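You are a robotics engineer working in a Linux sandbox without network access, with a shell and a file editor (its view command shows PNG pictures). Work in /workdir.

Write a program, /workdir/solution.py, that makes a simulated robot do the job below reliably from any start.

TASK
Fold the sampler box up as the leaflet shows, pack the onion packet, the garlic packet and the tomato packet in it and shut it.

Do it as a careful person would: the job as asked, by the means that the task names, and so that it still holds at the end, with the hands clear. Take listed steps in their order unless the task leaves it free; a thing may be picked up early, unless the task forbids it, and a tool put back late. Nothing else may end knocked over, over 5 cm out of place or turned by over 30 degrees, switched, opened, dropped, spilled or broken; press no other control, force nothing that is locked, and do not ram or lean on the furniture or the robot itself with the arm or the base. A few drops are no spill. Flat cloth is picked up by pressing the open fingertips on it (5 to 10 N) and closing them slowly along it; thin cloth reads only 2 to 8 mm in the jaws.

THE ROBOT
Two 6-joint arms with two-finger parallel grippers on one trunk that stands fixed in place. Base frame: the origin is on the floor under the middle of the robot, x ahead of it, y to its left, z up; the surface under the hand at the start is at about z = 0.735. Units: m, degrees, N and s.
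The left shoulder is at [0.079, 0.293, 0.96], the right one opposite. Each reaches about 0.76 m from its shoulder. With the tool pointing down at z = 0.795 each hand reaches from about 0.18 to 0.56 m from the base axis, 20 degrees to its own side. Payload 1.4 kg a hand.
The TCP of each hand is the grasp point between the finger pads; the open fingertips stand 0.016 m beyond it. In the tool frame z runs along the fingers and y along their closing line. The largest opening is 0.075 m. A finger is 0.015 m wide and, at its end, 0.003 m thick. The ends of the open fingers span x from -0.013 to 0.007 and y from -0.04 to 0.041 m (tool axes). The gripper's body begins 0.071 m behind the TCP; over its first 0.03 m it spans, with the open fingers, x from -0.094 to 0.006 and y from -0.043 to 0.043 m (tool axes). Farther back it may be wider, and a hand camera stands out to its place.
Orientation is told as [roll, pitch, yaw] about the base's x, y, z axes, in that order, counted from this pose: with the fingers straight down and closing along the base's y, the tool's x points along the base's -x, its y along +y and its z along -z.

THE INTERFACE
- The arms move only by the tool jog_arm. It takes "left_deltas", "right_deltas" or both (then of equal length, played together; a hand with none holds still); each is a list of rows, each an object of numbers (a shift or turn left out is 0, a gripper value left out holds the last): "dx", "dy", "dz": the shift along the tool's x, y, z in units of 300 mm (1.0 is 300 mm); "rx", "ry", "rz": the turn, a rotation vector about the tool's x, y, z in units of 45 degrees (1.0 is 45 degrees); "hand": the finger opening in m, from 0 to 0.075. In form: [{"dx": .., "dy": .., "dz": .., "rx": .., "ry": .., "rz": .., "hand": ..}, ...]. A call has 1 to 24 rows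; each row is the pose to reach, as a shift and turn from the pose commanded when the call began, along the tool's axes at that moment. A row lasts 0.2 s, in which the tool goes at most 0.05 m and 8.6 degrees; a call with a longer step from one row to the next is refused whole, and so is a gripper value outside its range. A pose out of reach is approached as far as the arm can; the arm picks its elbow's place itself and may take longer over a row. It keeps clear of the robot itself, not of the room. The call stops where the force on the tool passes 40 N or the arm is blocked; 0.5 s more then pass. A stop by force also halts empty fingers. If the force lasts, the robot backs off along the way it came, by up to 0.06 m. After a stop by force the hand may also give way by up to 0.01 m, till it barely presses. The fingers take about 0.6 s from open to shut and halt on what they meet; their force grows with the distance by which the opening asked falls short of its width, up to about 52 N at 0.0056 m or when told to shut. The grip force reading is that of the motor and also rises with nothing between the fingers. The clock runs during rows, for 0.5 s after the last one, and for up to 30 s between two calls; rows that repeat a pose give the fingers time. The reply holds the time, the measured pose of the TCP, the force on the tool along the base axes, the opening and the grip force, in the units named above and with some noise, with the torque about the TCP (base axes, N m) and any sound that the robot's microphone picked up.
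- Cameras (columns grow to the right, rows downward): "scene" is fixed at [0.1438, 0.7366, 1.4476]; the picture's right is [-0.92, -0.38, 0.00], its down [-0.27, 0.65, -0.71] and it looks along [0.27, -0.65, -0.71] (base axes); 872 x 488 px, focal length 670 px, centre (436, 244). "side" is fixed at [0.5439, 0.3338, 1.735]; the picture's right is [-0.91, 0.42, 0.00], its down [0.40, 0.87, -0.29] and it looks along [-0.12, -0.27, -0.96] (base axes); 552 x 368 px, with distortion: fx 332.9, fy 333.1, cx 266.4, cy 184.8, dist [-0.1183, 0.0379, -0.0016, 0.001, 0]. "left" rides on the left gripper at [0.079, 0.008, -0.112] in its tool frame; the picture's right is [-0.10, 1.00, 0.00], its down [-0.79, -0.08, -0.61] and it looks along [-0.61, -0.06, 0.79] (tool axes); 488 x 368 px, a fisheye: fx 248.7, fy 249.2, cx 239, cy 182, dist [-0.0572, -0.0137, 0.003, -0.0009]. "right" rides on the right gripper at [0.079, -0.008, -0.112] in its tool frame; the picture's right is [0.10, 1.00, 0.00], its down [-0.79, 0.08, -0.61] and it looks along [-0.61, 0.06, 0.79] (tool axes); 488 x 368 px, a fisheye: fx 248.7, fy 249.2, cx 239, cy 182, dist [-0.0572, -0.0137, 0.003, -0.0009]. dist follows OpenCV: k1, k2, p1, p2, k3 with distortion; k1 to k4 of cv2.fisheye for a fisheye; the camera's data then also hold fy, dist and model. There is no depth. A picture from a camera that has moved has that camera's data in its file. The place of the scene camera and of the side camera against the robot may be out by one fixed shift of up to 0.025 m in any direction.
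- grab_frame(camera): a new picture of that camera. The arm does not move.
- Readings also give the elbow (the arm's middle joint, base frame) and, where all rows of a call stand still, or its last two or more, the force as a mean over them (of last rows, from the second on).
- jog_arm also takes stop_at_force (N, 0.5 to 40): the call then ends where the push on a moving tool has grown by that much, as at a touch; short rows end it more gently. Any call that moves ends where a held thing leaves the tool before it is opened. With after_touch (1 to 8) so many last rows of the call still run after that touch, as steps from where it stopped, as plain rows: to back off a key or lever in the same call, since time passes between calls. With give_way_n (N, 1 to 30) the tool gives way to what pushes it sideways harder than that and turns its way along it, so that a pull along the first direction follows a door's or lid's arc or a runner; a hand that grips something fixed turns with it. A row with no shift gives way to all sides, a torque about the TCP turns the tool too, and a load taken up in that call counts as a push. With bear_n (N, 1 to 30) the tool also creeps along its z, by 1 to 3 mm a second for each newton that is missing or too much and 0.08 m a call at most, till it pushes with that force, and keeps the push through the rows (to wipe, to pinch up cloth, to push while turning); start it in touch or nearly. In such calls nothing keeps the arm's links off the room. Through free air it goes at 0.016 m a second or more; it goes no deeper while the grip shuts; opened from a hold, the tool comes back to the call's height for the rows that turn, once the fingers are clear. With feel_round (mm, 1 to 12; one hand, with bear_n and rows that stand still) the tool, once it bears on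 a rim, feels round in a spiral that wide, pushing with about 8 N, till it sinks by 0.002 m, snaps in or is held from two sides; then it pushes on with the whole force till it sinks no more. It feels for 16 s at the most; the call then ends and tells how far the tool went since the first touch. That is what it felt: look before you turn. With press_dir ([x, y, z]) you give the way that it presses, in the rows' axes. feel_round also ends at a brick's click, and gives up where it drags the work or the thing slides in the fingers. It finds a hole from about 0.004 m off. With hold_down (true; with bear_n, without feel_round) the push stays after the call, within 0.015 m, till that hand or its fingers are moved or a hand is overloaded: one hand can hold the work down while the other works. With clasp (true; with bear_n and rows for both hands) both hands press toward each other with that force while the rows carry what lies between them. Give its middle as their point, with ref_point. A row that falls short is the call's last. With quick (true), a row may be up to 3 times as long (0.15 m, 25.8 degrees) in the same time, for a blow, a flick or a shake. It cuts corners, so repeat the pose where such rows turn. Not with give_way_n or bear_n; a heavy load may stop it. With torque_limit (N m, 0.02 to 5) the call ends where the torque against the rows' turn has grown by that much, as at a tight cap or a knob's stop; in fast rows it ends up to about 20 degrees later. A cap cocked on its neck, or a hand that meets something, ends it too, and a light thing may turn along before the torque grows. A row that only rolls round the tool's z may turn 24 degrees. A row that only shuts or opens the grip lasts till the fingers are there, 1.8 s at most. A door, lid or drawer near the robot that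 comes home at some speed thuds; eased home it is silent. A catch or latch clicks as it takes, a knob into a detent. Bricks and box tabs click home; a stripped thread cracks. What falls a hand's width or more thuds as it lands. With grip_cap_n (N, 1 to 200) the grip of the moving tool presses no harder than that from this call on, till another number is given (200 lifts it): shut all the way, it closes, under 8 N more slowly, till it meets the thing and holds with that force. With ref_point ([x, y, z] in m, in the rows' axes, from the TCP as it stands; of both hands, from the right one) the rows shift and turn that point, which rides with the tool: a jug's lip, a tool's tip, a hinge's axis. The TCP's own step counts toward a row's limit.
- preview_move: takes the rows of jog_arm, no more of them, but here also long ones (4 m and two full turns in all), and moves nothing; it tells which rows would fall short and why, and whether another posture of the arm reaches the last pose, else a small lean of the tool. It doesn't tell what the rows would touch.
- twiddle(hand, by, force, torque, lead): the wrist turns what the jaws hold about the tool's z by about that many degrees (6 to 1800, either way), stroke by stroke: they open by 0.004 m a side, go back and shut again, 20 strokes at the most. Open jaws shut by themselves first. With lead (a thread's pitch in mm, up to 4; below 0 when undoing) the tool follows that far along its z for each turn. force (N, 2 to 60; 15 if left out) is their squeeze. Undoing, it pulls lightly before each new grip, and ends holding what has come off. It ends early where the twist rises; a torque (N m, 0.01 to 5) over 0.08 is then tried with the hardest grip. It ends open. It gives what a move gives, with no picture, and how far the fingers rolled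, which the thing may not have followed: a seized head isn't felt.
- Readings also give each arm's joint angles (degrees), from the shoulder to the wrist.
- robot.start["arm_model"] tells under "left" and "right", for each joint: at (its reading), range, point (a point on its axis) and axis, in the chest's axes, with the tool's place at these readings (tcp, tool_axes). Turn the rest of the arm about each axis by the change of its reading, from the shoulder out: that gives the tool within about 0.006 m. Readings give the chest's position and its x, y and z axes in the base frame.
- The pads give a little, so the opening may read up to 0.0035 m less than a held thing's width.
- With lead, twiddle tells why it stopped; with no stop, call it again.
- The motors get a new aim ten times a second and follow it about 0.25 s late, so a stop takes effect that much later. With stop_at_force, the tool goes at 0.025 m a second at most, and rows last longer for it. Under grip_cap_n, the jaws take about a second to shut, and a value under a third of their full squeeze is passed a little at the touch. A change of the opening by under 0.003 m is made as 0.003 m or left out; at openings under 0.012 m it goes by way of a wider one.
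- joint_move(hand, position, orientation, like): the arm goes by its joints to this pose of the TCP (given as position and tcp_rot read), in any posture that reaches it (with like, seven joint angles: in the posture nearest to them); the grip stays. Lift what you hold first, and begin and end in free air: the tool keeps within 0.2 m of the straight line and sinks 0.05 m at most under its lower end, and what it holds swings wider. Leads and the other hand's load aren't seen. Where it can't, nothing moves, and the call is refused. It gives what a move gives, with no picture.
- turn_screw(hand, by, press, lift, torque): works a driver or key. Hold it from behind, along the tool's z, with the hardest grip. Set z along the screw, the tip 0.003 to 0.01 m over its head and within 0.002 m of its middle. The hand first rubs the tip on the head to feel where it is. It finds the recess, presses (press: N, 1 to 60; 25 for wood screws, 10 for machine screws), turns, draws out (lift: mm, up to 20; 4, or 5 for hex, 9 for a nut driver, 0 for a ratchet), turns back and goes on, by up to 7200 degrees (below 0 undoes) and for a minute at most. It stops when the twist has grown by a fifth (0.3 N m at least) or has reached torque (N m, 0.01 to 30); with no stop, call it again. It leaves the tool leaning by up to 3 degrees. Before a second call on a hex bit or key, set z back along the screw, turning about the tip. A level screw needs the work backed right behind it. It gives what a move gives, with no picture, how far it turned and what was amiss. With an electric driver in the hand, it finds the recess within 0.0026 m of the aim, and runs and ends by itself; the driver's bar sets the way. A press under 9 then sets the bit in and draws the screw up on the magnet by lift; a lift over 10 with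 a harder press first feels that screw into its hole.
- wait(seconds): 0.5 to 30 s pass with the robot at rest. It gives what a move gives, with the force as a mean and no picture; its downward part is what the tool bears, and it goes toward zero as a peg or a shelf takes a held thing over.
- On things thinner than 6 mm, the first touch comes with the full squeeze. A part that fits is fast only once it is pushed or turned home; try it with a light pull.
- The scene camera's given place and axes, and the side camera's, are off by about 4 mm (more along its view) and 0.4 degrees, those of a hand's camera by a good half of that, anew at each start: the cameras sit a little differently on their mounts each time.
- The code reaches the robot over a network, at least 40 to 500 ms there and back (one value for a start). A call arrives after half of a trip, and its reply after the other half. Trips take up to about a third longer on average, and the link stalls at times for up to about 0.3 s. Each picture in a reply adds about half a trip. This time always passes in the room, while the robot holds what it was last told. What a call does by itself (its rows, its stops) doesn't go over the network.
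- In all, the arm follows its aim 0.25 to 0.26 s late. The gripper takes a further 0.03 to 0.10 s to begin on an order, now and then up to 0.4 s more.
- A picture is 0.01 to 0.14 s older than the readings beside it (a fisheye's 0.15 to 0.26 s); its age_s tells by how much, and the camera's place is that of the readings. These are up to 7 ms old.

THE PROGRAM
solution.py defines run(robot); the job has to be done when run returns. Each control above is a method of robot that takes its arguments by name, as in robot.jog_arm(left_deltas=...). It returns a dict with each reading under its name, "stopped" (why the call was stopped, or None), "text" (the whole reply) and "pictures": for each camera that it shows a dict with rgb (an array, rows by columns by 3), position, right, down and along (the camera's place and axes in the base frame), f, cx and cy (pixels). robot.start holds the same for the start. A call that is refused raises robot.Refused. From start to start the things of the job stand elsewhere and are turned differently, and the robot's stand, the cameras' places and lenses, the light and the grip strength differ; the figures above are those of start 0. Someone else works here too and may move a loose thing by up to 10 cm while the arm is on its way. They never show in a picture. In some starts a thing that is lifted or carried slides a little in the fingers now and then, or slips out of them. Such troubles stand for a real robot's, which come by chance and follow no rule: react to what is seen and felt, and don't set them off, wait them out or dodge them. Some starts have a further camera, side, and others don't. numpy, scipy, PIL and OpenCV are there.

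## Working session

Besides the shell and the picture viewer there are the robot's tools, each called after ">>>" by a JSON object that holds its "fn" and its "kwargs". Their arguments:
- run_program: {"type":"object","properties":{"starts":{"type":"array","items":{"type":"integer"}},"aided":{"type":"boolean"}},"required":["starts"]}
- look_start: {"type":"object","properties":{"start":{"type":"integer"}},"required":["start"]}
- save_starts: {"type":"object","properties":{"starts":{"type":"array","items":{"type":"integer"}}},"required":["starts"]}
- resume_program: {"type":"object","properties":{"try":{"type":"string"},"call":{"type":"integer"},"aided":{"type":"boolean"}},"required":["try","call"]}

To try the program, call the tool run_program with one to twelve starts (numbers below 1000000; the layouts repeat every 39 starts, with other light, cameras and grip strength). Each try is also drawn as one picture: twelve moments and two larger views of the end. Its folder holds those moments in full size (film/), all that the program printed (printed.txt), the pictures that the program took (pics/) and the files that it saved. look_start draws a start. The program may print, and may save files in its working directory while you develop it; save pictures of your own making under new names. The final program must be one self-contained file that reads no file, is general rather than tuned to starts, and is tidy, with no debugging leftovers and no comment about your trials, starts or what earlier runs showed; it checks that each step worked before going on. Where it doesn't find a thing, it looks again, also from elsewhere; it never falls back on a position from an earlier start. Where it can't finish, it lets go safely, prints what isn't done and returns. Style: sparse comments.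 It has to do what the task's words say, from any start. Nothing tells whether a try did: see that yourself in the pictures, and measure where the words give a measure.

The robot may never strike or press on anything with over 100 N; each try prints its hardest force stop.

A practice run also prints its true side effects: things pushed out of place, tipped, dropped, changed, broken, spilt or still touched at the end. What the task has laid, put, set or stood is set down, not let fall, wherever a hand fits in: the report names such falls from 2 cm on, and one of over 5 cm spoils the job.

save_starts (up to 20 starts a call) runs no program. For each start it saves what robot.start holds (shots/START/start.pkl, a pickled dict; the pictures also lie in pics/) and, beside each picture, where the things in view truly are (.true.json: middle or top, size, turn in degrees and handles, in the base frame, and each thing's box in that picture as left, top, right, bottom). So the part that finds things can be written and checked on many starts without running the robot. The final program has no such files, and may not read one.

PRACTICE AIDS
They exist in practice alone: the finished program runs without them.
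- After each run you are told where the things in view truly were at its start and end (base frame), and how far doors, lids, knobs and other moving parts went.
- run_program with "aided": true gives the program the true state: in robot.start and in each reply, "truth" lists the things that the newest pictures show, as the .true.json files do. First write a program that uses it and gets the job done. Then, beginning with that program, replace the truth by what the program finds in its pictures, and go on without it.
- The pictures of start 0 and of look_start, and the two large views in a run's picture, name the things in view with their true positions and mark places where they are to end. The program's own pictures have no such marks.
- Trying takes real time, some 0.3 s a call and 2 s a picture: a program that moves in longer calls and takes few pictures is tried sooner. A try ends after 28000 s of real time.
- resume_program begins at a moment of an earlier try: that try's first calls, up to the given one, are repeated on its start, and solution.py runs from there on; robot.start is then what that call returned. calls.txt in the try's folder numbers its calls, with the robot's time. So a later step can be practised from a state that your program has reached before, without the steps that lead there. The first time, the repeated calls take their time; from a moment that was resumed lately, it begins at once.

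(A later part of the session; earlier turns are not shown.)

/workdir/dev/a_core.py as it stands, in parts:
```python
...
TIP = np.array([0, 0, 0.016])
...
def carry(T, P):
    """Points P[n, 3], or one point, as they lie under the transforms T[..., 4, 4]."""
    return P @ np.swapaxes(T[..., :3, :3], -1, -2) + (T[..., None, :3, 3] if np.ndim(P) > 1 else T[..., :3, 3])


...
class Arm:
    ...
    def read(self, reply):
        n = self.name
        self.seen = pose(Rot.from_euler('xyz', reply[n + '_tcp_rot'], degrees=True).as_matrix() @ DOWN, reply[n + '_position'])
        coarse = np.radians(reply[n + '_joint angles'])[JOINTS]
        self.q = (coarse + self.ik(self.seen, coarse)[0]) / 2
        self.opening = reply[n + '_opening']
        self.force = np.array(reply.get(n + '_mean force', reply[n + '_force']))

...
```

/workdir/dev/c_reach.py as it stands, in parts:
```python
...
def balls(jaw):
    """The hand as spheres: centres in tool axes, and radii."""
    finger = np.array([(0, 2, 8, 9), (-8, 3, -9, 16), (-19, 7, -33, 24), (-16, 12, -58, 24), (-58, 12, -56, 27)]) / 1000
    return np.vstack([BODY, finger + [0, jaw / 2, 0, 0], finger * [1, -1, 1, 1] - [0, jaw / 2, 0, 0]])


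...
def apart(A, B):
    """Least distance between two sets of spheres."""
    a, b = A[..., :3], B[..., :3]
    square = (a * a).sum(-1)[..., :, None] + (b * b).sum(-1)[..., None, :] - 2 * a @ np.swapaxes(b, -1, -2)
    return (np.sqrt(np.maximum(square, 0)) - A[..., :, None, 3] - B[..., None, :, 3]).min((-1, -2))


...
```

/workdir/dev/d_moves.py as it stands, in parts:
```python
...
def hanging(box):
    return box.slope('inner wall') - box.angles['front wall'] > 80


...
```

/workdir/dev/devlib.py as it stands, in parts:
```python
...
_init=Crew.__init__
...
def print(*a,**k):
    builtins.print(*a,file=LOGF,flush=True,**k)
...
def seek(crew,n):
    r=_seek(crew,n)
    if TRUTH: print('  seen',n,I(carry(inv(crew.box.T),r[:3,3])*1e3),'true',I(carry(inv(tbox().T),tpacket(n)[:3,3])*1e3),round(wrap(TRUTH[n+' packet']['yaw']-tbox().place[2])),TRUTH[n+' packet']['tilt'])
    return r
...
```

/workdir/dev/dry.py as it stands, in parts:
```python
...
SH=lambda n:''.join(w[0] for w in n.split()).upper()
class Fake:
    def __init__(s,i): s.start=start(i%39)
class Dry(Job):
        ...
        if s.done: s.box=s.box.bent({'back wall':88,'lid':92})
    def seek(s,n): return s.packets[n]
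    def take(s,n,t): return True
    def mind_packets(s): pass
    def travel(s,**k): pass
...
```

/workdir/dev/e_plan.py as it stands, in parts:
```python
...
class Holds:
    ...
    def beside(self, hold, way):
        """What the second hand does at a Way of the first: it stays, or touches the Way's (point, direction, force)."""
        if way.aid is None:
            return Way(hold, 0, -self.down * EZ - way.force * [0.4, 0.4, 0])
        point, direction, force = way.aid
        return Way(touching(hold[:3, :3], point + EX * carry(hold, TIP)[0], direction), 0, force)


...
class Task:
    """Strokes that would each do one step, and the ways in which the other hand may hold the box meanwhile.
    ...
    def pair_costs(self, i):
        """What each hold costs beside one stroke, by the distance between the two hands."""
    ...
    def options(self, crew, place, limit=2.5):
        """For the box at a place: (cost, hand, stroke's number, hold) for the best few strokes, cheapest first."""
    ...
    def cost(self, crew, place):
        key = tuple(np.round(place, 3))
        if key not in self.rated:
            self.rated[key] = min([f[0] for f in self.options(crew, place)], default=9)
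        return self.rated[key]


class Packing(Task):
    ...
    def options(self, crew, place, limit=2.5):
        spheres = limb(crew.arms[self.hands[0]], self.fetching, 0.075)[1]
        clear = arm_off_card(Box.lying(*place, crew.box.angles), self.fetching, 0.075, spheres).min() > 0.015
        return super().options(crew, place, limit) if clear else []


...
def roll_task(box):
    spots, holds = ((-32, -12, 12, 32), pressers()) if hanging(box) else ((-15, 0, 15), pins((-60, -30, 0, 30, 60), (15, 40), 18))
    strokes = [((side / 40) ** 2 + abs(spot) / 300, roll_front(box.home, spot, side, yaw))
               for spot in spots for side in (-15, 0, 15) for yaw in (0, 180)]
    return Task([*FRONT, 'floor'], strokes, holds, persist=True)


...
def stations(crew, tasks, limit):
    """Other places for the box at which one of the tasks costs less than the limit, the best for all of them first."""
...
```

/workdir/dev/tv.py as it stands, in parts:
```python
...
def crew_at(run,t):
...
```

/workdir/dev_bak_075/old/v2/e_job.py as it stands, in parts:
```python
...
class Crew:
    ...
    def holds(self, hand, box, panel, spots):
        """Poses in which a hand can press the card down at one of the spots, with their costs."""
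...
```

```bash
cd /workdir/dev && python3 - <<'E'
s=open('dry.py').read()
s=s.replace("class Fake:","_init=Task.__init__\ndef _i2(s,touch,*a,**k): _init(s,touch,*a,**k);s.touch=touch\nTask.__init__=_i2\nclass Fake:")
s=s.replace("    def seek(s,n): return s.packets[n]\n","    def seek(s,n): return s.packets[n]\n")
open('dry.py','w').write(s)
E
cat lays.py; cat devlib.py; (timeout 550 python3 dry.py 0 3 21 27 23 > d1.txt 2>&1 &) ; timeout 550 python3 dry.py 28 37 7 9 19 > d2.txt 2>&1; cat d1.txt d2.txt
```

```text
from sv import *
def layout(k):
    th=truth(k);st=start(k);arms={h:Arm(h,st) for h in HANDS};box=truebox(th)
    g=th.get('garlic packet');G=pose(rot(EZ,g['yaw']),np.array(g['centre'])-.01*EZ)
    P={n:pose(rot(EZ,g['yaw']+3*s),carry(G,mm(88*s,0,0))) for n,s in zip(PACKETS,(-1,0,1))}
    cams=[Camera(p,arms.get(c)) for c,p in st['pictures'].items()]
    for c in cams: c.links=np.vstack([limb(a,a.tool,0)[1][:7] for a in arms.values() if a is not c.arm])
    fit(cams,box,reaches=(24,16,10,6,4,3),sway=(.015,.02))
    return box,P,map_table(cams,box,P.values())
def layouts():
    f='/workdir/dev/lays.pkl'
    if not os.path.exists(f): pickle.dump({k:layout(k) for k in range(39)},open(f,'wb'))
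    return pickle.load(open(f,'rb'))


import pickle,builtins,time,zlib
SHORT={'left side':'LS','right side':'RS','left back ear':'LB','right back ear':'RB','left front ear':'LF','right front ear':'RF','front wall':'F','wall top':'T','inner wall':'I','back wall':'B','lid':'L','left lid wing':'LW','right lid wing':'RW','lid flap':'P'}
TRUTH={};FRESH=[]
I=lambda v:','.join(str(int(round(x))) for x in v)
def tangles(): return {n:TRUTH['sampler box '+n]['now'] for n in SHORT if 'sampler box '+n in TRUTH}
def tbox():
    t=TRUTH['sampler box'];return Box.lying(*t['centre'][:2],t['yaw'],{**dict.fromkeys(SHORT,0.),**tangles()})
def astr(a): return ' '.join(f'{SHORT[k]}{round(v)}'+'?'*('sampler box '+k not in FRESH) for k,v in a.items() if abs(v)>=1)
def show(rig,tag,hands=HANDS):
    b=TRUTH.get('sampler box')
    print(tag,astr(tangles()),'|',b and I(list(np.array(b['centre'])*1000)+[b['yaw'],b['tilt']]),*['%s e%s'%(h[0].upper(),I((rig.arms[h].tool-rig.arms[h].goal)[:3,3]*1000)) for h in hands])
LOG=[];CAMS=[];CREW=[]
_init=Crew.__init__
def init(self,robot):
    _init(self,robot);CREW[:]=[self]
Crew.__init__=init
_take=Rig.take
def take(self,reply):
    r=_take(self,reply)
    TRUTH.update({t['name']:t for t in reply.get('truth',[])});FRESH[:]=[t['name'] for t in reply.get('truth',[])]
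    LOG.append(dict(r={k:v for k,v in reply.items() if k not in('pictures',)},arms={h:dict(q=a.q,qc=a.q_cmd,qg=a.q_goal,way=a.way,w=a.wrench,tool=a.tool,goal=a.goal,jaw=a.jaw) for h,a in self.arms.items()},box=CREW and CREW[0].box and (CREW[0].box.place.tolist(),{k:float(v) for k,v in CREW[0].box.angles.items()})))
    return r
Rig.take=take
_picture=Rig.picture
def picture(self,camera):
    c=_picture(self,camera)
    CAMS.append(dict(name=camera,T=c.T.copy(),links=c.links,mount=getattr(c,'mount',None),truth=dict(TRUTH),t=self.reply['t']))
    return c
Rig.picture=picture
LOGF=open('log.txt','w')
def print(*a,**k):
    builtins.print(*a,file=LOGF,flush=True,**k)
def run(robot):
    import traceback
    np.set_printoptions(precision=1,suppress=True,linewidth=200)
    TRUTH.update({t['name']:t for t in robot.start.get('truth',[])})
    try: main(robot)
    except Exception: print(traceback.format_exc()[-900:])
    finally: pickle.dump((dict(robot.start,pictures=None),LOG,CAMS,MEAS),open('log.pkl','wb'))
def resume(robot,live=False):
    crew=Job(robot);d=STATES[min(STATES,key=lambda t:abs(t-robot.start['t']))]
    if TRUTH: TRUTH.update({**d['truth'],**TRUTH})
    crew.rig.reply=robot.start;crew.before=tangles()
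    for h,arm in crew.arms.items(): arm.offset,arm.seat=np.array(d[h][0]),np.array(d[h][1])
    crew.rig.places={k:np.array(v) for k,v in d['places'].items()};crew.box=Box.lying(*d['place'],d['angles']);crew.packets={k:np.array(v) for k,v in d['packets'].items()};crew.rig.clicks=d['clicks'];crew.packed=d.get('packed',{})
    tall=np.arange(260)[:,None]>=np.array(d['tall'])[None];crew.table=Table(d['edge'],np.unpackbits(np.frombuffer(zlib.decompress(d['low']),np.uint8)).reshape(260,400)>0,tall)
    for h,arm in crew.arms.items():
        a=d['arms'][h];arm.q_cmd,arm.q_goal,arm.way,arm.wrench=(np.array(a[k]) for k in ('qc','qg','way','w'));arm.cmd=arm.fk(arm.q_cmd);arm.synced=True;arm.jaw=a['jaw'] or (arm.opening>.02)*arm.opening
    mark(crew,'r')
    return crew
def mark(crew,tag):
    d={h:(a.offset.tolist(),a.seat.tolist()) for h,a in crew.arms.items()};d.update(places={k:v.tolist() for k,v in crew.rig.places.items()},place=crew.box.place.tolist(),angles={k:float(v) for k,v in crew.box.angles.items()})
    t=crew.table;d.update(packets={k:v.tolist() for k,v in crew.packets.items()},clicks=crew.rig.clicks,packed={k:float(v) for k,v in crew.packed.items()},edge=float(t.edge),tall=(260-t.tall.sum(0)).tolist(),low=zlib.compress(np.packbits(t.taken&~t.tall).tobytes()))
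    open('state_%s.py'%tag,'w').write('STATE=%r\n'%d);print('mark',tag,'t',crew.rig.reply['t'])
_approach=Crew.approach
def approach(crew,task):
    t0=time.process_time();hand,legs,paths=r=_approach(crew,task);Rb=crew.box.T[:3,:3];T=paths[1][hand][0].T;hold=paths[0].get(other(hand),[None])[0];crew.before=tangles()
    print('>',task.name,hand,'z',I(T[:3,2]@Rb*100),'x',I(T[:3,0]@Rb*100),'hold',hold and I(carry(inv(crew.box.T)@hold.T,TIP)*1000),'err',I(shift_to(tbox().place,crew.box.place)*[1e3,1e3,1]) if TRUTH else '','t',crew.rig.reply['t'],'cpu %.1f'%(time.process_time()-t0))
    return r
Crew.approach=approach
_run=Crew.run;VERBOSE=[0]
def run_leg(crew,hand,leg,path,persist):
    n=len(LOG)
    try: _run(crew,hand,leg,path,persist)
    finally:
        if VERBOSE[0]>1: [crew.rig.picture(c) for c in (other(hand),'scene')]
        arm,w,Rb=crew.arms[hand],path[hand][-1],crew.box.T[:3,:3];now=tangles()
        snd=[l for e in LOG[n:] for l in e['r']['text'].splitlines() if 'heard' in l]
        snd+=['LEFT' for e in LOG[n:] if persist and 'left the tool' in str(e['r']['stopped'])]
        if VERBOSE[0] or snd: print('   jaw %.1f/%.1f'%(arm.opening*1e3,w.jaw*1e3),'e',I((carry(arm.tool,w.at)-carry(w.T,w.at))@Rb*1e3),'F',I(arm.force@Rb),'x',I(crew.extra.values()),'lag',round(gap(arm.seen,arm.cmd)[0]*1e3),astr({k:v for k,v in now.items() if abs(v-crew.before.get(k,0))>2}),*snd,*(['aid e',I((carry(crew.arms[other(hand)].tool,TIP)-carry(path[other(hand)][-1].T,TIP))@Rb*1e3),'box',I((tbox().T[:3,3]-crew.box.T[:3,3])@Rb*1e3),TRUTH['sampler box']['tilt']] if leg[-1].aid else []))
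Crew.run=run_leg
_slide=Crew.slide
def slide_(crew,target):
    v=VERBOSE[0];VERBOSE[0]=0;r=_slide(crew,target);VERBOSE[0]=v
    if r: print('  slid',r,I(target*[1e3,1e3,1]),'->',I(crew.box.place*[1e3,1e3,1]))
    return r
Crew.slide=slide_

CHEAT=[0];MEAS=[]
_measure=Job.measure
def measure(crew,spans,*a,**k):
    n=len(CAMS);before=crew.box;t0=time.process_time();_measure(crew,spans,*a,**k);b=crew.box
    MEAS.append(dict(cams=list(range(n,len(CAMS))),place=before.place,angles=before.angles,spans=spans,got=b.angles,truth=dict(TRUTH),t=crew.rig.reply['t']))
    if not TRUTH: return print('  =',' '.join('%s%.0f'%(SHORT[k],b.angles[k]) for k in spans),I(b.place*[1e3,1e3,1]))
    t=tbox();bad={k:v for k,v in t.angles.items() if abs(v-b.angles[k])>6}
    print('  =',' '.join('%s%.0f/%.0f'%(SHORT[k],b.angles[k],t.angles[k]) for k in spans),'| off:',' '.join('%s%.0f/%.0f'%(SHORT[k],b.angles[k],v) for k,v in bad.items() if k not in spans),'|',I(t.place*[1e3,1e3,1]),'err',I(shift_to(t.place,b.place)*[1e3,1e3,1]),'tilt',TRUTH['sampler box']['tilt'],'cpu %.1f'%(time.process_time()-t0))
    if CHEAT[0]: crew.box=b.bent(bad)
Job.measure=measure
_recover=Job.recover
def recover(crew):
    import sys;e=sys.exc_info()[1]
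    print('!',str(e).replace('out of reach, approached as far as the arm can','').replace('; the commanded pose is now the measured one','')[:120],astr(tangles()),'t',crew.rig.reply['t']);_recover(crew)
Job.recover=recover
_read=read_box
def read_box(cams,box,spans):
    r=_read(cams,box,spans)
    if r[0]<.75: print('  share %.2f'%r[0],len(cams),I(r[1].place*[1e3,1e3,1]),TRUTH and I(tbox().place*[1e3,1e3,1]))
    return r
def tpacket(n):
    t=TRUTH[n+' packet'];return pose(rot(EZ,t['yaw']),np.array(t['centre'])-.01*EZ)
_seek=Job.seek
def seek(crew,n):
    r=_seek(crew,n)
    if TRUTH: print('  seen',n,I(carry(inv(crew.box.T),r[:3,3])*1e3),'true',I(carry(inv(tbox().T),tpacket(n)[:3,3])*1e3),round(wrap(TRUTH[n+' packet']['yaw']-tbox().place[2])),TRUTH[n+' packet']['tilt'])
    return r
Job.seek=seek
def chain(crew,first=0,last=99):
    for i,step in list(enumerate(crew.steps()))[first:last]:
        step();mark(crew,str(i))
    crew.recover();crew.rig.rest(10);crew.rig.picture('scene');TRUTH and show(crew.rig,'end',[])
# 0 28,18,-93 edge 0.16: Traceback (most recent call last):
  File "/workdir/dev/dry.py", line 50, in <module>
    for f in j.steps()[1:]: f()
                            ~^^
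  File "/workdir/dev/g_job.py", line 56, in fold_ears
    self.bend({name: 60 if 'front' in name else back for name in names}, lambda name: ear_task(self.box, name, 135 if 'front' in name else 170),
    ~~~~~~~~~^^^^^^^^^^^^^^^^^^^^^^^^^^^^^^^^^^^^^^^^^^^^^^^^^^^^^^^^^^^^^^^^^^^^^^^^^^^^^^^^^^^^^^^^^^^^^^^^^^^^^^^^^^^^^^^^^^^^^^^^^^^^^^^^^^^
              lambda name: {PANELS[name].parent: (65, 95), **self.upward(name)}, 3 * len(names) + 6)
              ^^^^^^^^^^^^^^^^^^^^^^^^^^^^^^^^^^^^^^^^^^^^^^^^^^^^^^^^^^^^^^^^^^^^^^^^^^^^^^^^^^^^^^
  File "/workdir/dev/g_job.py", line 38, in bend
    self.attempt([make(name) for name in before], spans)
    ~~~~~~~~~~~~^^^^^^^^^^^^^^^^^^^^^^^^^^^^^^^^^^^^^^^^
  File "/workdir/dev/g_job.py", line 22, in attempt
    task = self.prepare(tasks)
  File "/workdir/dev/f_crew.py", line 346, in prepare
    for n, place in zip(range(12), stations(self, tasks, min(now - 0.15, 2.4))):
                    ~~~^^^^^^^^^^^^^^^^^^^^^^^^^^^^^^^^^^^^^^^^^^^^^^^^^^^^^^^^
  File "/workdir/dev/e_plan.py", line 286, in stations
    costs += crew.ill_luck(places[i]) / 4
numpy._core._exceptions._UFuncOutputCastingError: Cannot cast ufunc 'add' output from dtype('float64') to dtype('int64') with casting rule 'same_kind'
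# 28 46,8,-81 edge 0.31: ~(45,4,-72) Traceback (most recent call last):
  File "/workdir/dev/dry.py", line 50, in <module>
    for f in j.steps()[1:]: f()
                            ~^^
  File "/workdir/dev/g_job.py", line 56, in fold_ears
    self.bend({name: 60 if 'front' in name else back for name in names}, lambda name: ear_task(self.box, name, 135 if 'front' in name else 170),
    ~~~~~~~~~^^^^^^^^^^^^^^^^^^^^^^^^^^^^^^^^^^^^^^^^^^^^^^^^^^^^^^^^^^^^^^^^^^^^^^^^^^^^^^^^^^^^^^^^^^^^^^^^^^^^^^^^^^^^^^^^^^^^^^^^^^^^^^^^^^^
              lambda name: {PANELS[name].parent: (65, 95), **self.upward(name)}, 3 * len(names) + 6)
              ^^^^^^^^^^^^^^^^^^^^^^^^^^^^^^^^^^^^^^^^^^^^^^^^^^^^^^^^^^^^^^^^^^^^^^^^^^^^^^^^^^^^^^
  File "/workdir/dev/g_job.py", line 38, in bend
    self.attempt([make(name) for name in before], spans)
    ~~~~~~~~~~~~^^^^^^^^^^^^^^^^^^^^^^^^^^^^^^^^^^^^^^^^
  File "/workdir/dev/g_job.py", line 22, in attempt
    task = self.prepare(tasks)
  File "/workdir/dev/f_crew.py", line 346, in prepare
    for n, place in zip(range(12), stations(self, tasks, min(now - 0.15, 2.4))):
                    ~~~^^^^^^^^^^^^^^^^^^^^^^^^^^^^^^^^^^^^^^^^^^^^^^^^^^^^^^^^
  File "/workdir/dev/e_plan.py", line 286, in stations
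    costs += crew.ill_luck(places[i]) / 4
numpy._core._exceptions._UFuncOutputCastingError: Cannot cast ufunc 'add' output from dtype('float64') to dtype('int64') with casting rule 'same_kind'
```

```bash
cd /workdir/dev && sed -i 's/for f in self.options(crew, place)\], default=9)/for f in self.options(crew, place)], default=9.0)/' e_plan.py && head -5 sv.py tv.py && python3 - <<'E'
s=open('dry.py').read()
s=s.replace("    def take(s,n,t): return True\n","    def take(s,n,t): return None\n")
open('dry.py','w').write(s)
E
(timeout 550 python3 dry.py 0 3 21 27 23 > d1.txt 2>&1 &) ; timeout 550 python3 dry.py 28 37 7 9 19 > d2.txt 2>&1; sleep 20; cat d1.txt d2.txt
```

```text
==> sv.py <==
from off import *
def surveyed(d):
    arms,cams=runcams(d);st=pickle.load(open(d+'/log.pkl','rb'))[0]
    n=2+sum(c.arm is None for c in cams[2:4])
    box,_=locate(cams[:n],Box.lying(.4,.1,0),range(-180,180,6),.6)

==> tv.py <==
from off import *
import zlib
def crew_at(run,t):
    d='/workdir/runs/'+run;st,LOG,C,M=pickle.load(open(d+'/log.pkl','rb'))
    e=min(LOG,key=lambda e:abs(e['r']['t']-t))
# 0 28,18,-93 edge 0.16: ~(38,35,-162) ~(42,17,-54) ~(34,17,-18) ~(34,17,18) 22s
# 3 48,-7,-36 edge 0.30: ~(45,-6,-54) ~(45,-1,-108) ~(52,-1,-90) ~(48,4,-54) ~(42,-1,-54) LLWl0.9 ~(42,-1,18) ~(52,-10,18) ~(45,-6,-36) ~(45,-6,0) 29s
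# 21 43,13,-107 edge 0.25: ~(38,17,-180) ~(38,12,144) ~(45,12,36) ~(34,12,0) ~(52,12,36) ~(42,12,54) ~(42,12,36) ~(38,-6,36) 55s
# 27 40,27,-97 edge 0.25: ~(34,30,-180) LBEl0.9 ~(42,17,-54) ~(34,17,0) IWr0.9 ~(38,17,-36) ~(38,17,36) ~(42,26,-18) ~(38,22,0) 41s
# 23 53,24,-45 edge 0.25: ~(45,30,-54) ~(38,30,-162) ~(38,12,-54) ~(38,17,-18) IWr0.9 ~(38,17,-36) ~(38,12,18) 33s
# 28 46,8,-81 edge 0.31: ~(45,4,-72) ~(42,-1,0) ~(42,-1,-18) ~(49,-1,63) ~(52,-1,108) ~(45,-10,108) ~(45,-10,144) ~(45,4,-108) ~(45,4,-162) 40s
# 37 44,33,16 edge 0.30: drag(48,33,16) ~(42,30,54) ~(42,17,0) ~(42,12,-36) ~(42,12,-18) ~(42,12,-36) ~(42,12,18) ~(52,26,90) ~(45,12,72) ~(42,12,36) ~(42,12,-36) ~(42,22,-18) ~(42,22,0) 48s
# 7 42,8,-94 edge 0.23: ~(42,12,-162) ~(48,12,144) ~(42,12,-144) ~(42,12,-180) ~(34,4,-162) 35s
# 9 37,16,-31 edge 0.22: ~(32,20,-3) ~(38,22,0) ~(34,17,-36) ~(34,22,0) ~(31,12,0) ~(34,12,-18) ~(34,12,18) ~(34,8,-72) ~(34,8,36) 37s
# 19 45,10,-7 edge 0.31: drag(48,13,-7) ~(42,8,-54) ~(42,8,0) IWl0.9 ~(42,8,-18) ~(52,8,90) ~(45,8,72) ~(45,8,18) ~(42,4,0) 33s
```

```bash
cd /workdir/dev && cat t30.py t26.py tv.py thaw.py; cat c_table.py
```

```text
from off import *
arms,cams=runcams('/workdir/runs/075_start28');ims=[]
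def rect(c,P,yaw,z):
    g=np.mgrid[.056:-.056:-.0005,-.04:.04:.0005];G=np.stack([g[1],g[0],0*g[0]],-1)@rot(EZ,yaw).T+[*P,z];u=c.project(G).astype(np.float32)
    if not c.inside(u).all(): return
    a=cv2.remap(c.rgb,u[...,0],u[...,1],cv2.INTER_CUBIC);b=cv2.remap(c.inks(),u[...,0],u[...,1],cv2.INTER_LINEAR);return np.vstack([a,np.uint8(b*255)])
for c in cams:
    c.T=c.info['T'];t=c.info['t']
    if c.info['name'] in HANDS and (1452<t<1461 or t>1476):
        P,yaw,z=((.615,-.392),-110,.755) if t<1470 else ((.483,-.156),110,.749)
        if np.linalg.norm(c.T[:3,3]-[*P,z])<.4:
            r=rect(c,P,yaw,z)
            if r is not None: ims.append(r);print(c.file[-14:],t,[round(find_packet([c],n,np.array([*P,z]),.03,height=z-.014)[1],2) for n in PACKETS])
sheet(ims[:9],9)
from tv import *
for run,t,mk in (('075_start21',700,lambda c:nip_task(c.box,'inner wall',138)),('075_start27',1000,lambda c:roll_task(c.box))):
    c,LOG=crew_at(run,t);task=mk(c);print(run,c.box.place,c.table.edge,len(task.strokes))
    for o in task.options(c,c.box.place,4)[:8]: print(round(o[0],2),o[1],o[2],None if o[3] is None else (carry(o[3],TIP)*1e3).round())
    print([ (p*[1e3,1e3,1]).round().tolist() for p in stations(c,[task])[:5]])
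from off import *
import zlib
def crew_at(run,t):
    d='/workdir/runs/'+run;st,LOG,C,M=pickle.load(open(d+'/log.pkl','rb'))
    e=min(LOG,key=lambda e:abs(e['r']['t']-t))
    marks=[(float(l.split()[3]),l.split()[1]) for l in open(d+'/log.txt') if l.startswith('mark')]
    tag=([m for m in marks if m[0]<=t+.01] or marks[:1])[-1][1]
    g={};exec(open(d+'/state_%s.py'%tag).read(),g);S=g['STATE']
    class R: start=dict(st,pictures={'scene':0})
    c=Job(R);c.rig.take(e['r'])
    for h,a in c.arms.items():
        a.offset,a.seat=np.array(S[h][0]),np.array(S[h][1]);x=e['arms'][h];a.q_cmd,a.q_goal,a.jaw=x['qc'],x['qg'],x.get('jaw',a.opening);a.cmd=a.fk(a.q_cmd)
    m=[m for m in M if m['t']<=t+.01][-1];c.box=Box.lying(*m['place'],m['got']);c.packets={k:np.array(v) for k,v in S['packets'].items()}
    c.table=Table(S['edge'],np.unpackbits(np.frombuffer(zlib.decompress(S['low']),np.uint8)).reshape(260,400)>0,np.arange(260)[:,None]>=np.array(S['tall'])[None])
    return c,LOG
if __name__=='__main__':
  np.set_printoptions(precision=3)
  for run,t in (('064_start4',816.4),('064_start14',833.4)):
    c,LOG=crew_at(run,t)
    for h,a in c.arms.items(): print(h,np.degrees(a.q_goal).round(),a.goal[:3,3],a.goal[:3,2],'room',c.room_for(h,a.goal,.075),'spare',posture(a,a.goal)[1].round(1),np.degrees(posture(a,a.goal)[0]).round(),'up',posture(a,shifted(a.goal,.09*EZ))[1].round(1))
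    print('apart',apart(*[limb(a,a.goal,.075)[1] for a in c.arms.values()]))
# thaw.py RUN T [RUN T ...] -> st.py with STATES keyed by time; prints the call numbers
import sys,pickle,glob,re,numpy as np
out={}
for run,t in zip(sys.argv[1::2],sys.argv[2::2]):
    d='/workdir/runs/'+run;t=float(t)
    st,LOG,C,M=pickle.load(open(d+'/log.pkl','rb'))
    e=min(LOG,key=lambda e:abs(e['r']['t']-t));t=e['r']['t']
    marks=[(float(l.split()[3]),l.split()[1]) for l in open(d+'/log.txt') if l.startswith('mark')]
    tag=([m for m in marks if m[0]<=t+.01] or marks[:1])[-1][1]
    g={};exec(open(d+'/state_%s.py'%tag).read(),g);S=g['STATE']
    S['arms']={h:dict(qc=a['qc'].tolist(),qg=a['qg'].tolist(),way=np.array(a['way']).tolist(),w=a['w'].tolist(),jaw=a.get('jaw',0.)) for h,a in e['arms'].items()}
    TT={}
    for x in LOG:
        if x['r']['t']<=t: TT.update({k['name']:k for k in x['r'].get('truth',[])})
    S['truth']=TT
    if 'box' in e and e['box']: S['place'],S['angles']=e['box']
    else:
        errs=[[float(v) for v in re.search(r'err (\S+)',l).group(1).split(',')] for l in open(d+'/log.txt') if l.startswith('>') and float(re.search(r' t (\S+)',l).group(1))<=t]
        b=TT['sampler box'];S['place']=(np.array([*b['centre'][:2],b['yaw']])+np.array(errs[-1])/[1e3,1e3,1]).tolist()
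        S['angles']={k:float(TT.get('sampler box '+k,{}).get('now',0.)) for k in S['angles']}
    S['clicks']=sum(l.count('click') for x in LOG if x['r']['t']<=t for l in x['r']['text'].splitlines() if 'heard' in l) or S['clicks']
    call=[l.split()[0] for l in open(d+'/calls.txt') if l[0].isdigit() and abs(float(l.split()[1])-t)<.051 and 'grab' not in l and 'preview' not in l]
    print(run,'call',call,'t',t);out[t]=S
open('/workdir/dev/st.py','w').write('STATES=%r\n'%out)


# ---------------------------------------------------------------- the table and the packets

PACKETS = {'onion': 2, 'garlic': 1, 'tomato': 0}
TRAY_TOP = TABLE + 0.006


def packet_print(name, yaw, cell, flipped):
    """What a packet shows from above in red, green and blue: its label and some of its rings, and nothing round them."""
    n = int(0.056 / cell)
    x, y = np.tensordot(rot(EZ, -yaw)[:2, :2], np.mgrid[-n:n + 1, -n:n + 1] * cell * 1000, 1)
    rings = [(0, 11, -29)] if flipped else [(0, -11.4, 2.5), (0, 11.8, -6.6), (1, -13.2, -19.5)]
    parts = [(ink, np.hypot(x - a, y - b) - 11.2) for ink, a, b in rings]
    parts.append((PACKETS[name], np.maximum(np.abs(x) - 21, np.abs(y - 24) - 10 + flipped)))
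    inks = np.zeros(x.shape + (3,), np.float32)
    for ink, beyond in parts:
        inks[..., ink] += np.clip(0.5 - beyond / 4, 0, 1)
    return (1.6 * inks - 0.6 * ((np.abs(x) < 27) & (np.abs(y) < 44))[..., None]).astype(np.float32) / inks.sum()


def find_packet(cams, name, around, radius, cell=0.002, height=TRAY_TOP):
    """The pose of a packet's underside, with x across it, and how well the pictures match it (1 at best)."""
    n = int((radius + 0.056) / cell)
    grid = np.mgrid[-n:n + 1, -n:n + 1, 0:1].reshape(3, 2 * n + 1, -1).transpose(1, 2, 0) * cell + [*around[:2], height + 0.014]
    views = [cam.sample(grid, cam.inks()) for cam in cams]
    seen = np.maximum(sum(valid * 1.0 for valid, _ in views), 1)
    inks = (sum(inks * valid[..., None] for valid, inks in views) / seen[..., None]).astype(np.float32)

    def match(yaw, flipped):
        _, score, _, (j, i) = cv2.minMaxLoc(cv2.matchTemplate(inks, packet_print(name, yaw, cell, flipped), cv2.TM_CCORR))
        return score * (0.8 if flipped else 1), yaw, flipped, i + int(0.056 / cell), j + int(0.056 / cell)
    _, yaw, flipped, _, _ = max(match(yaw, flipped) for yaw in range(-180, 180, 12) for flipped in (0, 1))
    score, yaw, _, i, j = max(match(yaw + turn, flipped) for turn in range(-8, 9, 2))
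    return pose(rot(EZ, yaw), (*grid[i, j, :2], height)), score


def straddle(packet, others):
    """The shift across a packet and the opening at which neither finger comes down on another packet."""
    outline = np.mgrid[-26:27:4, -44:45:4, 0:1].reshape(3, -1).T / 1000
    P = np.vstack([carry(inv(packet) @ T, outline) for T in others] + [[EX, -EX]])
    beside = P[np.abs(P[:, 1]) < 0.02, 0]
    right, left = (np.clip((x[x > 0].min() - 0.03) / 2, 0.001, 0.0105) for x in (beside, -beside))
    return packet[:3, 0] * (right - left) / 2, 0.052 + right + left


def covering(T, V):
    """The cells of the plan that a convex outline V covers under a transform."""
    cells = np.zeros(Plan.X.shape, np.uint8)
    return cv2.fillConvexPoly(cells, np.int32(Plan.cells(carry(T, V))[:, ::-1] * 16), 1, shift=4) > 0


def tray_under(packets):
    return np.any([covering(T, SQUARE * mm(60, 68, 0)) for T in packets], 0)


def map_table(cams, box, packets):
    """Lines that most views agree on give the table's near edge and the foot of what stands at its back."""
    slopes = []
    for cam in cams:
        valid, light = cam.sample(Plan.POINTS, cam.layers()[1])
        slope = np.abs([cv2.Sobel(light, -1, 0, 1), cv2.Sobel(light, -1, 1, 0)]) / 8
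        slopes.append(np.ma.array(np.minimum(slope, 0.06), mask=[cv2.erode(np.uint8(valid), None) == 0] * 2))
    across, along = np.ma.median(np.ma.array(slopes), 0).filled(0.06)
    tray = tray_under(packets)
    known = cv2.dilate(np.uint8(tray | np.any([covering(box.frames[n], PANELS[n].V) for n in NAMES], 0)), np.ones((9, 9))) > 0
    line = np.ma.array(cv2.GaussianBlur(across, (1, 5), 1), mask=known)
    line = np.min([np.ma.median(line[:, (Plan.Y[0] > a) & (Plan.Y[0] < b)], 1).filled(1) for a, b in ((-0.3, 0.1), (0.1, 0.45), (0.47, 0.64))], 0)
    xs = Plan.X[:, 0]
    edge = max([0.13, *xs[(line > 0.012) & (xs < 0.42)]]) - 0.004
    busy = (cv2.GaussianBlur(np.hypot(across, along), (0, 0), 2) > 0.022) & ~known & (Plan.X > 0.52) & (np.abs(Plan.Y - 0.16) < 0.46)
    _, labels, stats, _ = cv2.connectedComponentsWithStats(np.uint8(busy))
    return Table(edge, tray, np.maximum.accumulate(busy & (stats[labels, cv2.CC_STAT_AREA] > 250), 0))


class Table:
    """What else stands on the table: distances from anything at all, and from anything tall."""

    def __init__(self, edge, tray, tall):
        self.edge, self.tray, self.tall, self.taken = edge, tray, tall, tall
        self.add(tray)

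    def add(self, cells):
        self.taken = self.taken | cells
        self.room, self.headroom = (cv2.distanceTransform(np.uint8(~m), cv2.DIST_L2, 5) * Plan.CELL for m in (self.taken, self.tall))

    @staticmethod
    def at(grid, P):
        i, j = np.moveaxis(np.clip(Plan.cells(P).round().astype(int), 0, np.array(grid.shape) - 1), -1, 0)
        return grid[i, j]

    def hindrance(self, T, spheres, jaw):
        """inf for strokes T[n, k] in which a finger would miss the table or meet a thing on it, or the arm would."""
        tips = carry(T, np.array([fingertip(jaw, 1), fingertip(jaw, -1)]))
        bad = (tips[..., 2] < TABLE + 0.008) & (tips[..., 0] < self.edge + 0.015)
        bad |= (tips[..., 2] < TABLE + 0.035) & (self.at(self.room, tips) < 0.012)
        body = spheres[..., 9:19, :]
        height = body[..., 2] - body[..., 3] - TABLE
        low = (height < 0.012) | ((height < 0.04) & (self.at(self.room, body) < body[..., 3] + 0.005))
        return np.where(bad.any((1, 2)) | low.any((1, 2)) | (self.overhead(spheres).min(1) < 0), np.inf, 0)

    def overhead(self, spheres):
        return (self.at(self.headroom, spheres) - spheres[..., 3] + 0.15 * (spheres[..., 2] - TABLE) - 0.01).min(-1)

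    def clearance(self, box, places):
        """How much room the box would have at each of the places."""
        G, home = planar(places), box.home
        rim, floor = carry(G, home.cloud()[::3]), carry(G, PANELS['floor'].V)
        return np.minimum(np.minimum(self.at(self.room, rim), rim[..., 0] - 0.12).min(-1), floor[..., 0].min(-1) - self.edge + 0.03)
```

```bash
cd /workdir/dev && python3 t30.py; cat > t26.py <<'E'
from tv import *
for run,t,mk in (('075_start18',780,lambda c:roll_task(c.box)),('075_start7',0,None),('075_start22',0,None)):
    if not t: 
        print(os.popen("grep -n 'front wall\\|^  = LS.*F\\|^!' /workdir/runs/%s/log.txt | cut -c1-170| head -24"%run).read());continue
    c,LOG=crew_at(run,t);t0=time.time();task=mk(c);print(run,c.box.place,{k:round(v) for k,v in c.box.angles.items()},hanging(c.box),len(task.strokes),len(task.holds.poses),time.time()-t0)
    for o in task.options(c,c.box.place,4)[:8]: print(round(o[0],2),o[1],o[2],None if o[3] is None else (carry(o[3],TIP)*1e3).round())
    print([ ((p*[1e3,1e3,1]).round().tolist(),round(task.cost(c,p),2)) for _,p in zip(range(5),stations(c,[task],2.4))],time.time()-t0)
E
python3 t26.py
```

```text
/932_right.png 1457.6 [0.23, 0.23, 0.72]
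/934_right.png 1460.1 [0.26, 0.26, 0.68]
/945_right.png 1484.9 [0.27, 0.27, 0.6]
/954_right.png 1496.2 [0.27, 0.27, 0.59]
/958_right.png 1500.8 [0.23, 0.23, 0.51]
/967_right.png 1513.1 [0.25, 0.25, 0.54]
/969_right.png 1516.3 [0.28, 0.28, 0.59]
/979_right.png 1535.3 [0.26, 0.26, 0.53]
075_start18 [  0.4   0.1 -17.8] {'front wall': 49, 'wall top': 47, 'inner wall': 63, 'back wall': 0, 'lid': 0, 'lid flap': 0, 'left side': 82, 'left front ear': 69, 'left back ear': 84, 'left lid wing': 0, 'right side': 81, 'right front ear': 69, 'right back ear': 69, 'right lid wing': 0} True 9 19 0.37140321731567383
[] 0.8959956169128418
26:  = LS80/78 LF69/69 | off:  | 406,133,-161 err 10,-8,0 tilt 0 cpu 1.7
35:! stopped in row 15 (left hand): the held thing left the tool LS78 RS79 LB69 RB69 LF69 RF68 T7 I15 t 507.4
43:  = LS68/72 RS74/71 F40/41 T26/6 | off: I0/23 | 406,138,-161 err 8,-6,-1 tilt 0 cpu 5.1
45:! stopped in row 5 (left hand): the force on the tool passed its limit at 43 N (the readings are from after the stop) LS89 RS89 LB69 RB69 LF89 RF89 F86 T77 I60 t 680.4
46:  = LS86/81 RS80/80 F51/52 T39/48 | off: LF69/80 RF68/80 I54/38 | 404,143,-161 err 10,-7,-1 tilt 0 cpu 8.4
48:! stopped in row 6 (left hand): the force on the tool passed its limit at 40 N (the readings are from after the stop) LS76 RS76 LB69 RB69 LF90 RF90 F90 T-4 I12 t 754.3
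49:  = LS76/76 RS77/75 F50/52 T37/18 | off: LF69/77 RF68/76 I10/28 | 406,144,-162 err 9,-7,0 tilt 0 cpu 8.3
51:  = LS83/81 RS80/80 F50/53 T47/28 | off: LF69/80 RF68/80 I46/65 | 407,144,-162 err 11,-7,-1 tilt 0 cpu 9.0
53:  = LS82/81 RS81/80 F51/53 T52/28 | off: LF69/80 RF68/80 I46/71 | 407,144,-162 err 11,-7,0 tilt 0 cpu 9.7
55:  = LS82/81 RS81/80 F50/53 T46/28 | off: LF69/80 RF68/80 I54/71 | 407,145,-161 err 10,-7,-1 tilt 0 cpu 9.6
57:  = LS81/81 RS81/80 F50/53 T49/28 | off: LF69/80 RF68/80 I51/72 | 406,146,-161 err 10,-7,0 tilt 0 cpu 8.8
59:! stopped in row 4 (left hand): the held thing left the tool LS86 RS86 LB69 RB68 LF89 RF89 F89 T40 I106 t 1065.2
60:  = LS80/80 RS80/79 F51/53 T47/28 | off: LF69/80 RF68/79 I51/72 | 406,146,-161 err 9,-8,0 tilt 0 cpu 8.5
62:  = LS82/81 RS81/80 F51/53 T53/28 | off: LF69/80 RF68/80 I46/72 | 405,146,-160 err 11,-6,-1 tilt 0 cpu 9.9
74:    raise Trouble('the front wall will not stay up')
75:<run_path>.Trouble: the front wall will not stay up

49:  = LS83/82 LF68/69 | off:  | 466,254,-18 err 17,4,0 tilt 0 cpu 2.2
63:  = LS75/73 RS71/72 F43/44 T27/8 | off: I0/20 | 438,169,-90 err 17,4,0 tilt 0 cpu 5.7
68:  = LS87/82 RS79/81 F48/51 T48/33 | off: LF68/81 RF69/80 I57/72 | 469,166,-109 err 19,4,0 tilt 0 cpu 9.4
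70:! stopped in row 4 (left hand): the held thing left the tool LS85 RS85 LB68 RB68 LF89 RF89 F89 T38 I104 t 938.7
71:  = LS85/82 RS77/77 F49/51 T45/32 | off: LF68/81 RF69/77 I57/72 | 477,168,-113 err 18,5,0 tilt 0 cpu 9.6
73:  = LS86/82 RS81/81 F49/51 T47/33 | off: LF68/81 RF69/80 I57/72 | 481,169,-114 err 18,4,0 tilt 0 cpu 9.0
75:! stopped in row 4 (left hand): the held thing left the tool LS85 RS85 LB68 RB68 LF89 RF89 F89 T37 I103 t 1057.9
76:  = LS85/82 RS80/80 F49/51 T55/32 | off: LF68/81 RF69/79 I46/72 | 490,171,-119 err 19,4,0 tilt 0 cpu 8.5
78:! stopped in row 7 (right hand): the arm was blocked LS86 RS86 LB68 RB65 LF90 RF90 F89 T46 I113 t 1117.0
79:  = LS85/82 RS78/78 F49/51 T61/33 | off: LF68/81 RF69/78 I40/72 | 497,171,-122 err 18,3,0 tilt 0 cpu 9.4
81:! stopped in row 4 (left hand): the held thing left the tool LS85 RS85 LB68 RB64 LF81? RF89 F88 T39 I102 t 1174.1
82:  = LS86/82 RS77/77 F50/51 T46/32 | off: LF68/81 RF69/78 I57/72 | 504,171,-126 err 18,4,0 tilt 0 cpu 8.7
84:  = LS86/82 RS79/81 F50/51 T52/33 | off: LF68/81 RF69/80 I51/72 | 506,172,-127 err 18,3,1 tilt 0 cpu 8.9
86:  = LS86/82 RS80/81 F50/51 T53/33 | off: LF68/81 RF69/80 I51/72 | 512,173,-129 err 16,3,0 tilt 0 cpu 8.4
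98:    raise Trouble('the front wall will not stay up')
99:<run_path>.Trouble: the front wall will not stay up
```

```bash
cd /workdir/dev && cat c_reach.py && cat > t33.py <<'E'
from tv import *
c,LOG=crew_at('075_start18',780);task=roll_task(c.box)
def spheres(T, jaw):
    return np.concatenate([carry(T, balls(jaw)[:, :3]), np.broadcast_to(balls(jaw)[:, 3:], T.shape[:-2] + (20, 1))], -1)
print('jaw',task.jaw,len(task.strokes))
for i,legs in enumerate(task.strokes):
    w=legs[-2][0];pc=task.pair_costs(i)
    H=task.holds
    b=[apart(spheres(np.array([H.beside(h,a).T for h in H.poses]),0),spheres(task.T[i],task.jaw).reshape(-1,4)) for a in task.aided]
    b2=[apart(spheres(np.array([H.beside(h,a).T for h in H.poses]),0),spheres(a.T[None],a.jaw).reshape(-1,4)) for a in task.aided]
    print(i,(carry(w.T,TIP)*1e3).round(),(w.T[:3,0]).round(2),(w.T[:3,2]).round(2),np.isfinite(pc).sum(),(np.minimum(*b).max()*1e3).round(),(np.minimum(*b2).max()*1e3).round())
for h in H.poses: print((carry(h,TIP)*1e3).round(),h[:3,0].round(2),h[:3,2].round(2))
E
python3 t33.py
```

```text
# ---------------------------------------------------------------- reach and clearance

WRIST = mm(-43.7, 0, -166.5)
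BODY = np.array([(-18, 22, -88, 28), (-18, -22, -88, 28), (-70, 22, -88, 30), (-70, -22, -88, 30), (-44, 0, -118, 36),
                 (-44, 0, -160, 38), (8, 0, -128, 16), (34, 0, -126, 15), (58, 0, -124, 15), (85, 0, -122, 23)]) / 1000
ARM_RADII = np.array([45, 45, 50, 42, 42, 42, 47, 45, 44]) / 1000
STAND_FRONT, STAND_TOP = 0.162, 0.9


@lru_cache(maxsize=256)
def skin(jaw, finger=0):
    """Points on one finger (1 or -1, by its side in y) or on both, in tool axes."""
    z = np.r_[16:-14:-2.0, -14:-67:-4.0]
    back, thick = np.interp(z, [-60, -42, 16], [-94, -55, -6]), np.interp(z, [-65, -15, 16], [25, 8, 3])
    return np.vstack([np.c_[7 + (back - 7) * u, s * (500 * jaw + thick * v), z]
                      for s in ([finger] if finger else [-1, 1]) for u, v in ((0, 0), (0, 1), (0.5, 1), (1, 1), (1, 0))]) / 1000


def balls(jaw):
    """The hand as spheres: centres in tool axes, and radii."""
    finger = np.array([(0, 2, 8, 9), (-8, 3, -9, 16), (-19, 7, -33, 24), (-16, 12, -58, 24), (-58, 12, -56, 27)]) / 1000
    return np.vstack([BODY, finger + [0, jaw / 2, 0, 0], finger * [1, -1, 1, 1] - [0, jaw / 2, 0, 0]])


def posture(arm, T):
    """Closed-form joint angles for tool poses T[..., 4, 4], the degrees to spare, and sphere centres along the arm."""
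    side = 1 if arm.name == 'right' else -1
    X, Z, W = T[..., :3, 0], T[..., :3, 2], T[..., :3, 3] + T[..., :3, :3] @ WRIST
    foot = np.array([*arm.points[0, :2], arm.points[1, 2]])
    azimuth = np.arctan2(W[..., 1] - foot[1], W[..., 0] - foot[0])
    u = np.stack([np.cos(azimuth), np.sin(azimuth), 0 * azimuth], -1)

    def towards(angle):
        return u * np.sin(angle)[..., None] + EZ * np.cos(angle)[..., None]
    pitch = np.arctan2((Z * u).sum(-1), Z[..., 2]) % (2 * np.pi)
    swing = np.arccos(np.clip(side * (Z * np.cross(EZ, u)).sum(-1), -1, 1))
    n = towards(pitch - np.pi / 2)
    roll = side * np.arctan2(-(np.cross(n, X) * Z).sum(-1), -(n * X).sum(-1))
    S, K = foot + 0.02 * u, W - 0.0739 * towards(pitch)
    r, h = ((K - S) * u).sum(-1), (K - S)[..., 2]
    a, b = 0.264, 0.2522
    cos = (r * r + h * h - a * a - b * b) / (2 * a * b)
    bend = np.arccos(np.clip(cos, -1, 1))
    lift = np.arctan2(r, h) - np.arctan2(b * np.sin(bend), a + b * np.cos(bend))
    elbow = bend + np.radians(13.76)
    q = np.stack([side * azimuth, lift, elbow, pitch - lift - elbow, swing, roll], -1)
    spare = np.degrees(np.minimum(q - arm.limits[:, 0], arm.limits[:, 1] - q).min(-1))
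    spare = np.minimum(spare, np.degrees(bend) - 22 - 100 * np.maximum(cos - 1, 0))
    spare = np.minimum(spare, 68 - np.abs(np.degrees(swing) - 90))
    E = S + a * towards(lift)
    chain = [S + (E - S) * k / 3 for k in (1, 2, 3)] + [E + (K - E) * k / 4 for k in (1, 2, 3, 4)] + [W, W + 0.05 * n]
    return q, spare, np.stack(chain, -2)


def limb(arm, T, jaw):
    """Degrees to spare, and spheres (x, y, z, radius) that cover the arm and its hand, for poses T[..., 4, 4]."""
    _, spare, chain = posture(arm, T)
    hand = balls(jaw)
    centres = np.concatenate([chain, carry(T, hand[:, :3])], -2)
    radii = np.broadcast_to(np.r_[ARM_RADII, hand[:, 3]], centres.shape[:-1])
    stand = (np.maximum(centres[..., 0] - STAND_FRONT, centres[..., 2] - STAND_TOP) - radii)[..., 6:].min(-1)
    return np.minimum(spare, 4 + 800 * stand), np.concatenate([centres, radii[..., None]], -1)


def exerting(arm, T, wrench, jaw):
    """What it costs an arm to exert wrenches at poses T[..., 4, 4], and its spheres as they stand and as commanded."""
    q, (spare, spheres) = posture(arm, T)[0], limb(arm, T, jaw)
    yielding, share = arm.bearable(q, wrench)
    left, asked = limb(arm, arm.fk(q + yielding), jaw)
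    cramped = np.maximum(0.3 - np.linalg.norm(T[..., :2, 3] - arm.points[0, :2], axis=-1), 0) * np.linalg.norm(wrench, axis=-1) / 2
    cost = np.maximum(1 - spare / 25, 0) ** 2 + 2 * (1 - share) + cramped ** 2
    return np.where((spare > 4) & (left > 3), cost, np.inf), np.stack([spheres, asked], -3)


def apart(A, B):
    """Least distance between two sets of spheres."""
    a, b = A[..., :3], B[..., :3]
    square = (a * a).sum(-1)[..., :, None] + (b * b).sum(-1)[..., None, :] - 2 * a @ np.swapaxes(b, -1, -2)
    return (np.sqrt(np.maximum(square, 0)) - A[..., :, None, 3] - B[..., None, :, 3]).min((-1, -2))


def off_card(box, P, radii=0, skip=()):
    """Least distance of points P[..., n, 3] from the box's panels."""
    best = np.full(P.shape[:-2], 1.0)
    for name in NAMES:
        if name not in skip:
            F = box.frames[name]
            local = (P - F[:3, 3]) @ F[:3, :3]
            d = np.hypot(np.maximum(PANELS[name].outside(local), 0), local[..., 2]) - HALF - radii
            best = np.minimum(best, d.min(-1))
    return best


def hand_off_card(box, T, jaw, skip=(), touch=()):
    """Clearance of a hand from the card. The fingers may meet the panels in `touch`, nothing counts against `skip`."""
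    fingers = off_card(box, carry(T, skin(jaw)), 0.001, (*skip, *touch))
    return np.minimum(fingers, off_card(box, carry(T, BODY[:, :3]), BODY[:, 3], skip))


def arm_off_card(box, T, jaw, spheres):
    return np.minimum(hand_off_card(box, T, jaw), off_card(box, spheres[..., 4:9, :3], spheres[..., 4:9, 3]))
jaw 0.075 9
0 [-32. -65. 751.] [-1.   0.   0.3] [-0.3  0.  -1. ] 0 -34.0 -30.0
1 [-12. -65. 751.] [ 1.  -0.  -0.3] [-0.3  0.  -1. ] 0 -28.0 -30.0
2 [-12. -65. 751.] [-1.  0.  0.] [ 0.  0. -1.] 0 -29.0 -30.0
3 [-12. -65. 751.] [-1.   0.  -0.3] [ 0.3  0.  -1. ] 0 -22.0 -30.0
4 [ 12. -65. 751.] [ 1.  -0.  -0.3] [-0.3  0.  -1. ] 0 -22.0 -30.0
5 [ 12. -65. 751.] [ 1. -0.  0.] [ 0.  0. -1.] 0 -29.0 -30.0
6 [ 12. -65. 751.] [-1.   0.  -0.3] [ 0.3  0.  -1. ] 0 -32.0 -30.0
7 [ 32. -65. 751.] [ 1. -0.  0.] [ 0.  0. -1.] 0 -33.0 -30.0
8 [ 32. -65. 751.] [ 1.  -0.   0.3] [ 0.3  0.  -1. ] 1 -33.0 -30.0
[-62.  28. 739.] [-0.5  0.9 -0.1] [ 0.2  0.  -1. ]
[-62.  28. 740.] [-0.5  0.8 -0.3] [ 0.2 -0.2 -1. ]
[-45.  28. 740.] [ 0.   1.  -0.2] [ 0.2 -0.2 -1. ]
[-45.  28. 740.] [ 0.1  1.  -0.2] [ 0.4 -0.2 -0.9]
[-45.  28. 739.] [-0.5  0.9 -0.1] [ 0.2  0.  -1. ]
[-45.  28. 740.] [-0.4  0.9 -0.2] [ 0.4  0.  -0.9]
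[-45.  28. 740.] [-0.5  0.8 -0.3] [ 0.2 -0.2 -1. ]
[-45.  28. 741.] [-0.4  0.8 -0.3] [ 0.4 -0.2 -0.9]
[ 45.  28. 739.] [ 0.5  0.9 -0.1] [-0.2  0.  -1. ]
[ 45.  28. 740.] [ 0.4  0.9 -0.2] [-0.4  0.  -0.9]
[ 45.  28. 740.] [ 0.5  0.8 -0.3] [-0.2 -0.2 -1. ]
[ 45.  28. 741.] [ 0.4  0.8 -0.3] [-0.4 -0.2 -0.9]
[ 45.  28. 740.] [-0.   1.  -0.2] [-0.2 -0.2 -1. ]
[ 45.  28. 740.] [-0.1  1.  -0.2] [-0.4 -0.2 -0.9]
[ 45.  28. 739.] [ 0.5 -0.9 -0.1] [-0.2  0.  -1. ]
[ 45.  28. 740.] [ 0.4 -0.9 -0.2] [-0.4  0.  -0.9]
[ 62.  28. 739.] [ 0.5  0.9 -0.1] [-0.2  0.  -1. ]
[ 62.  28. 740.] [ 0.5  0.8 -0.3] [-0.2 -0.2 -1. ]
[ 62.  28. 739.] [ 0.5 -0.9 -0.1] [-0.2  0.  -1. ]
```

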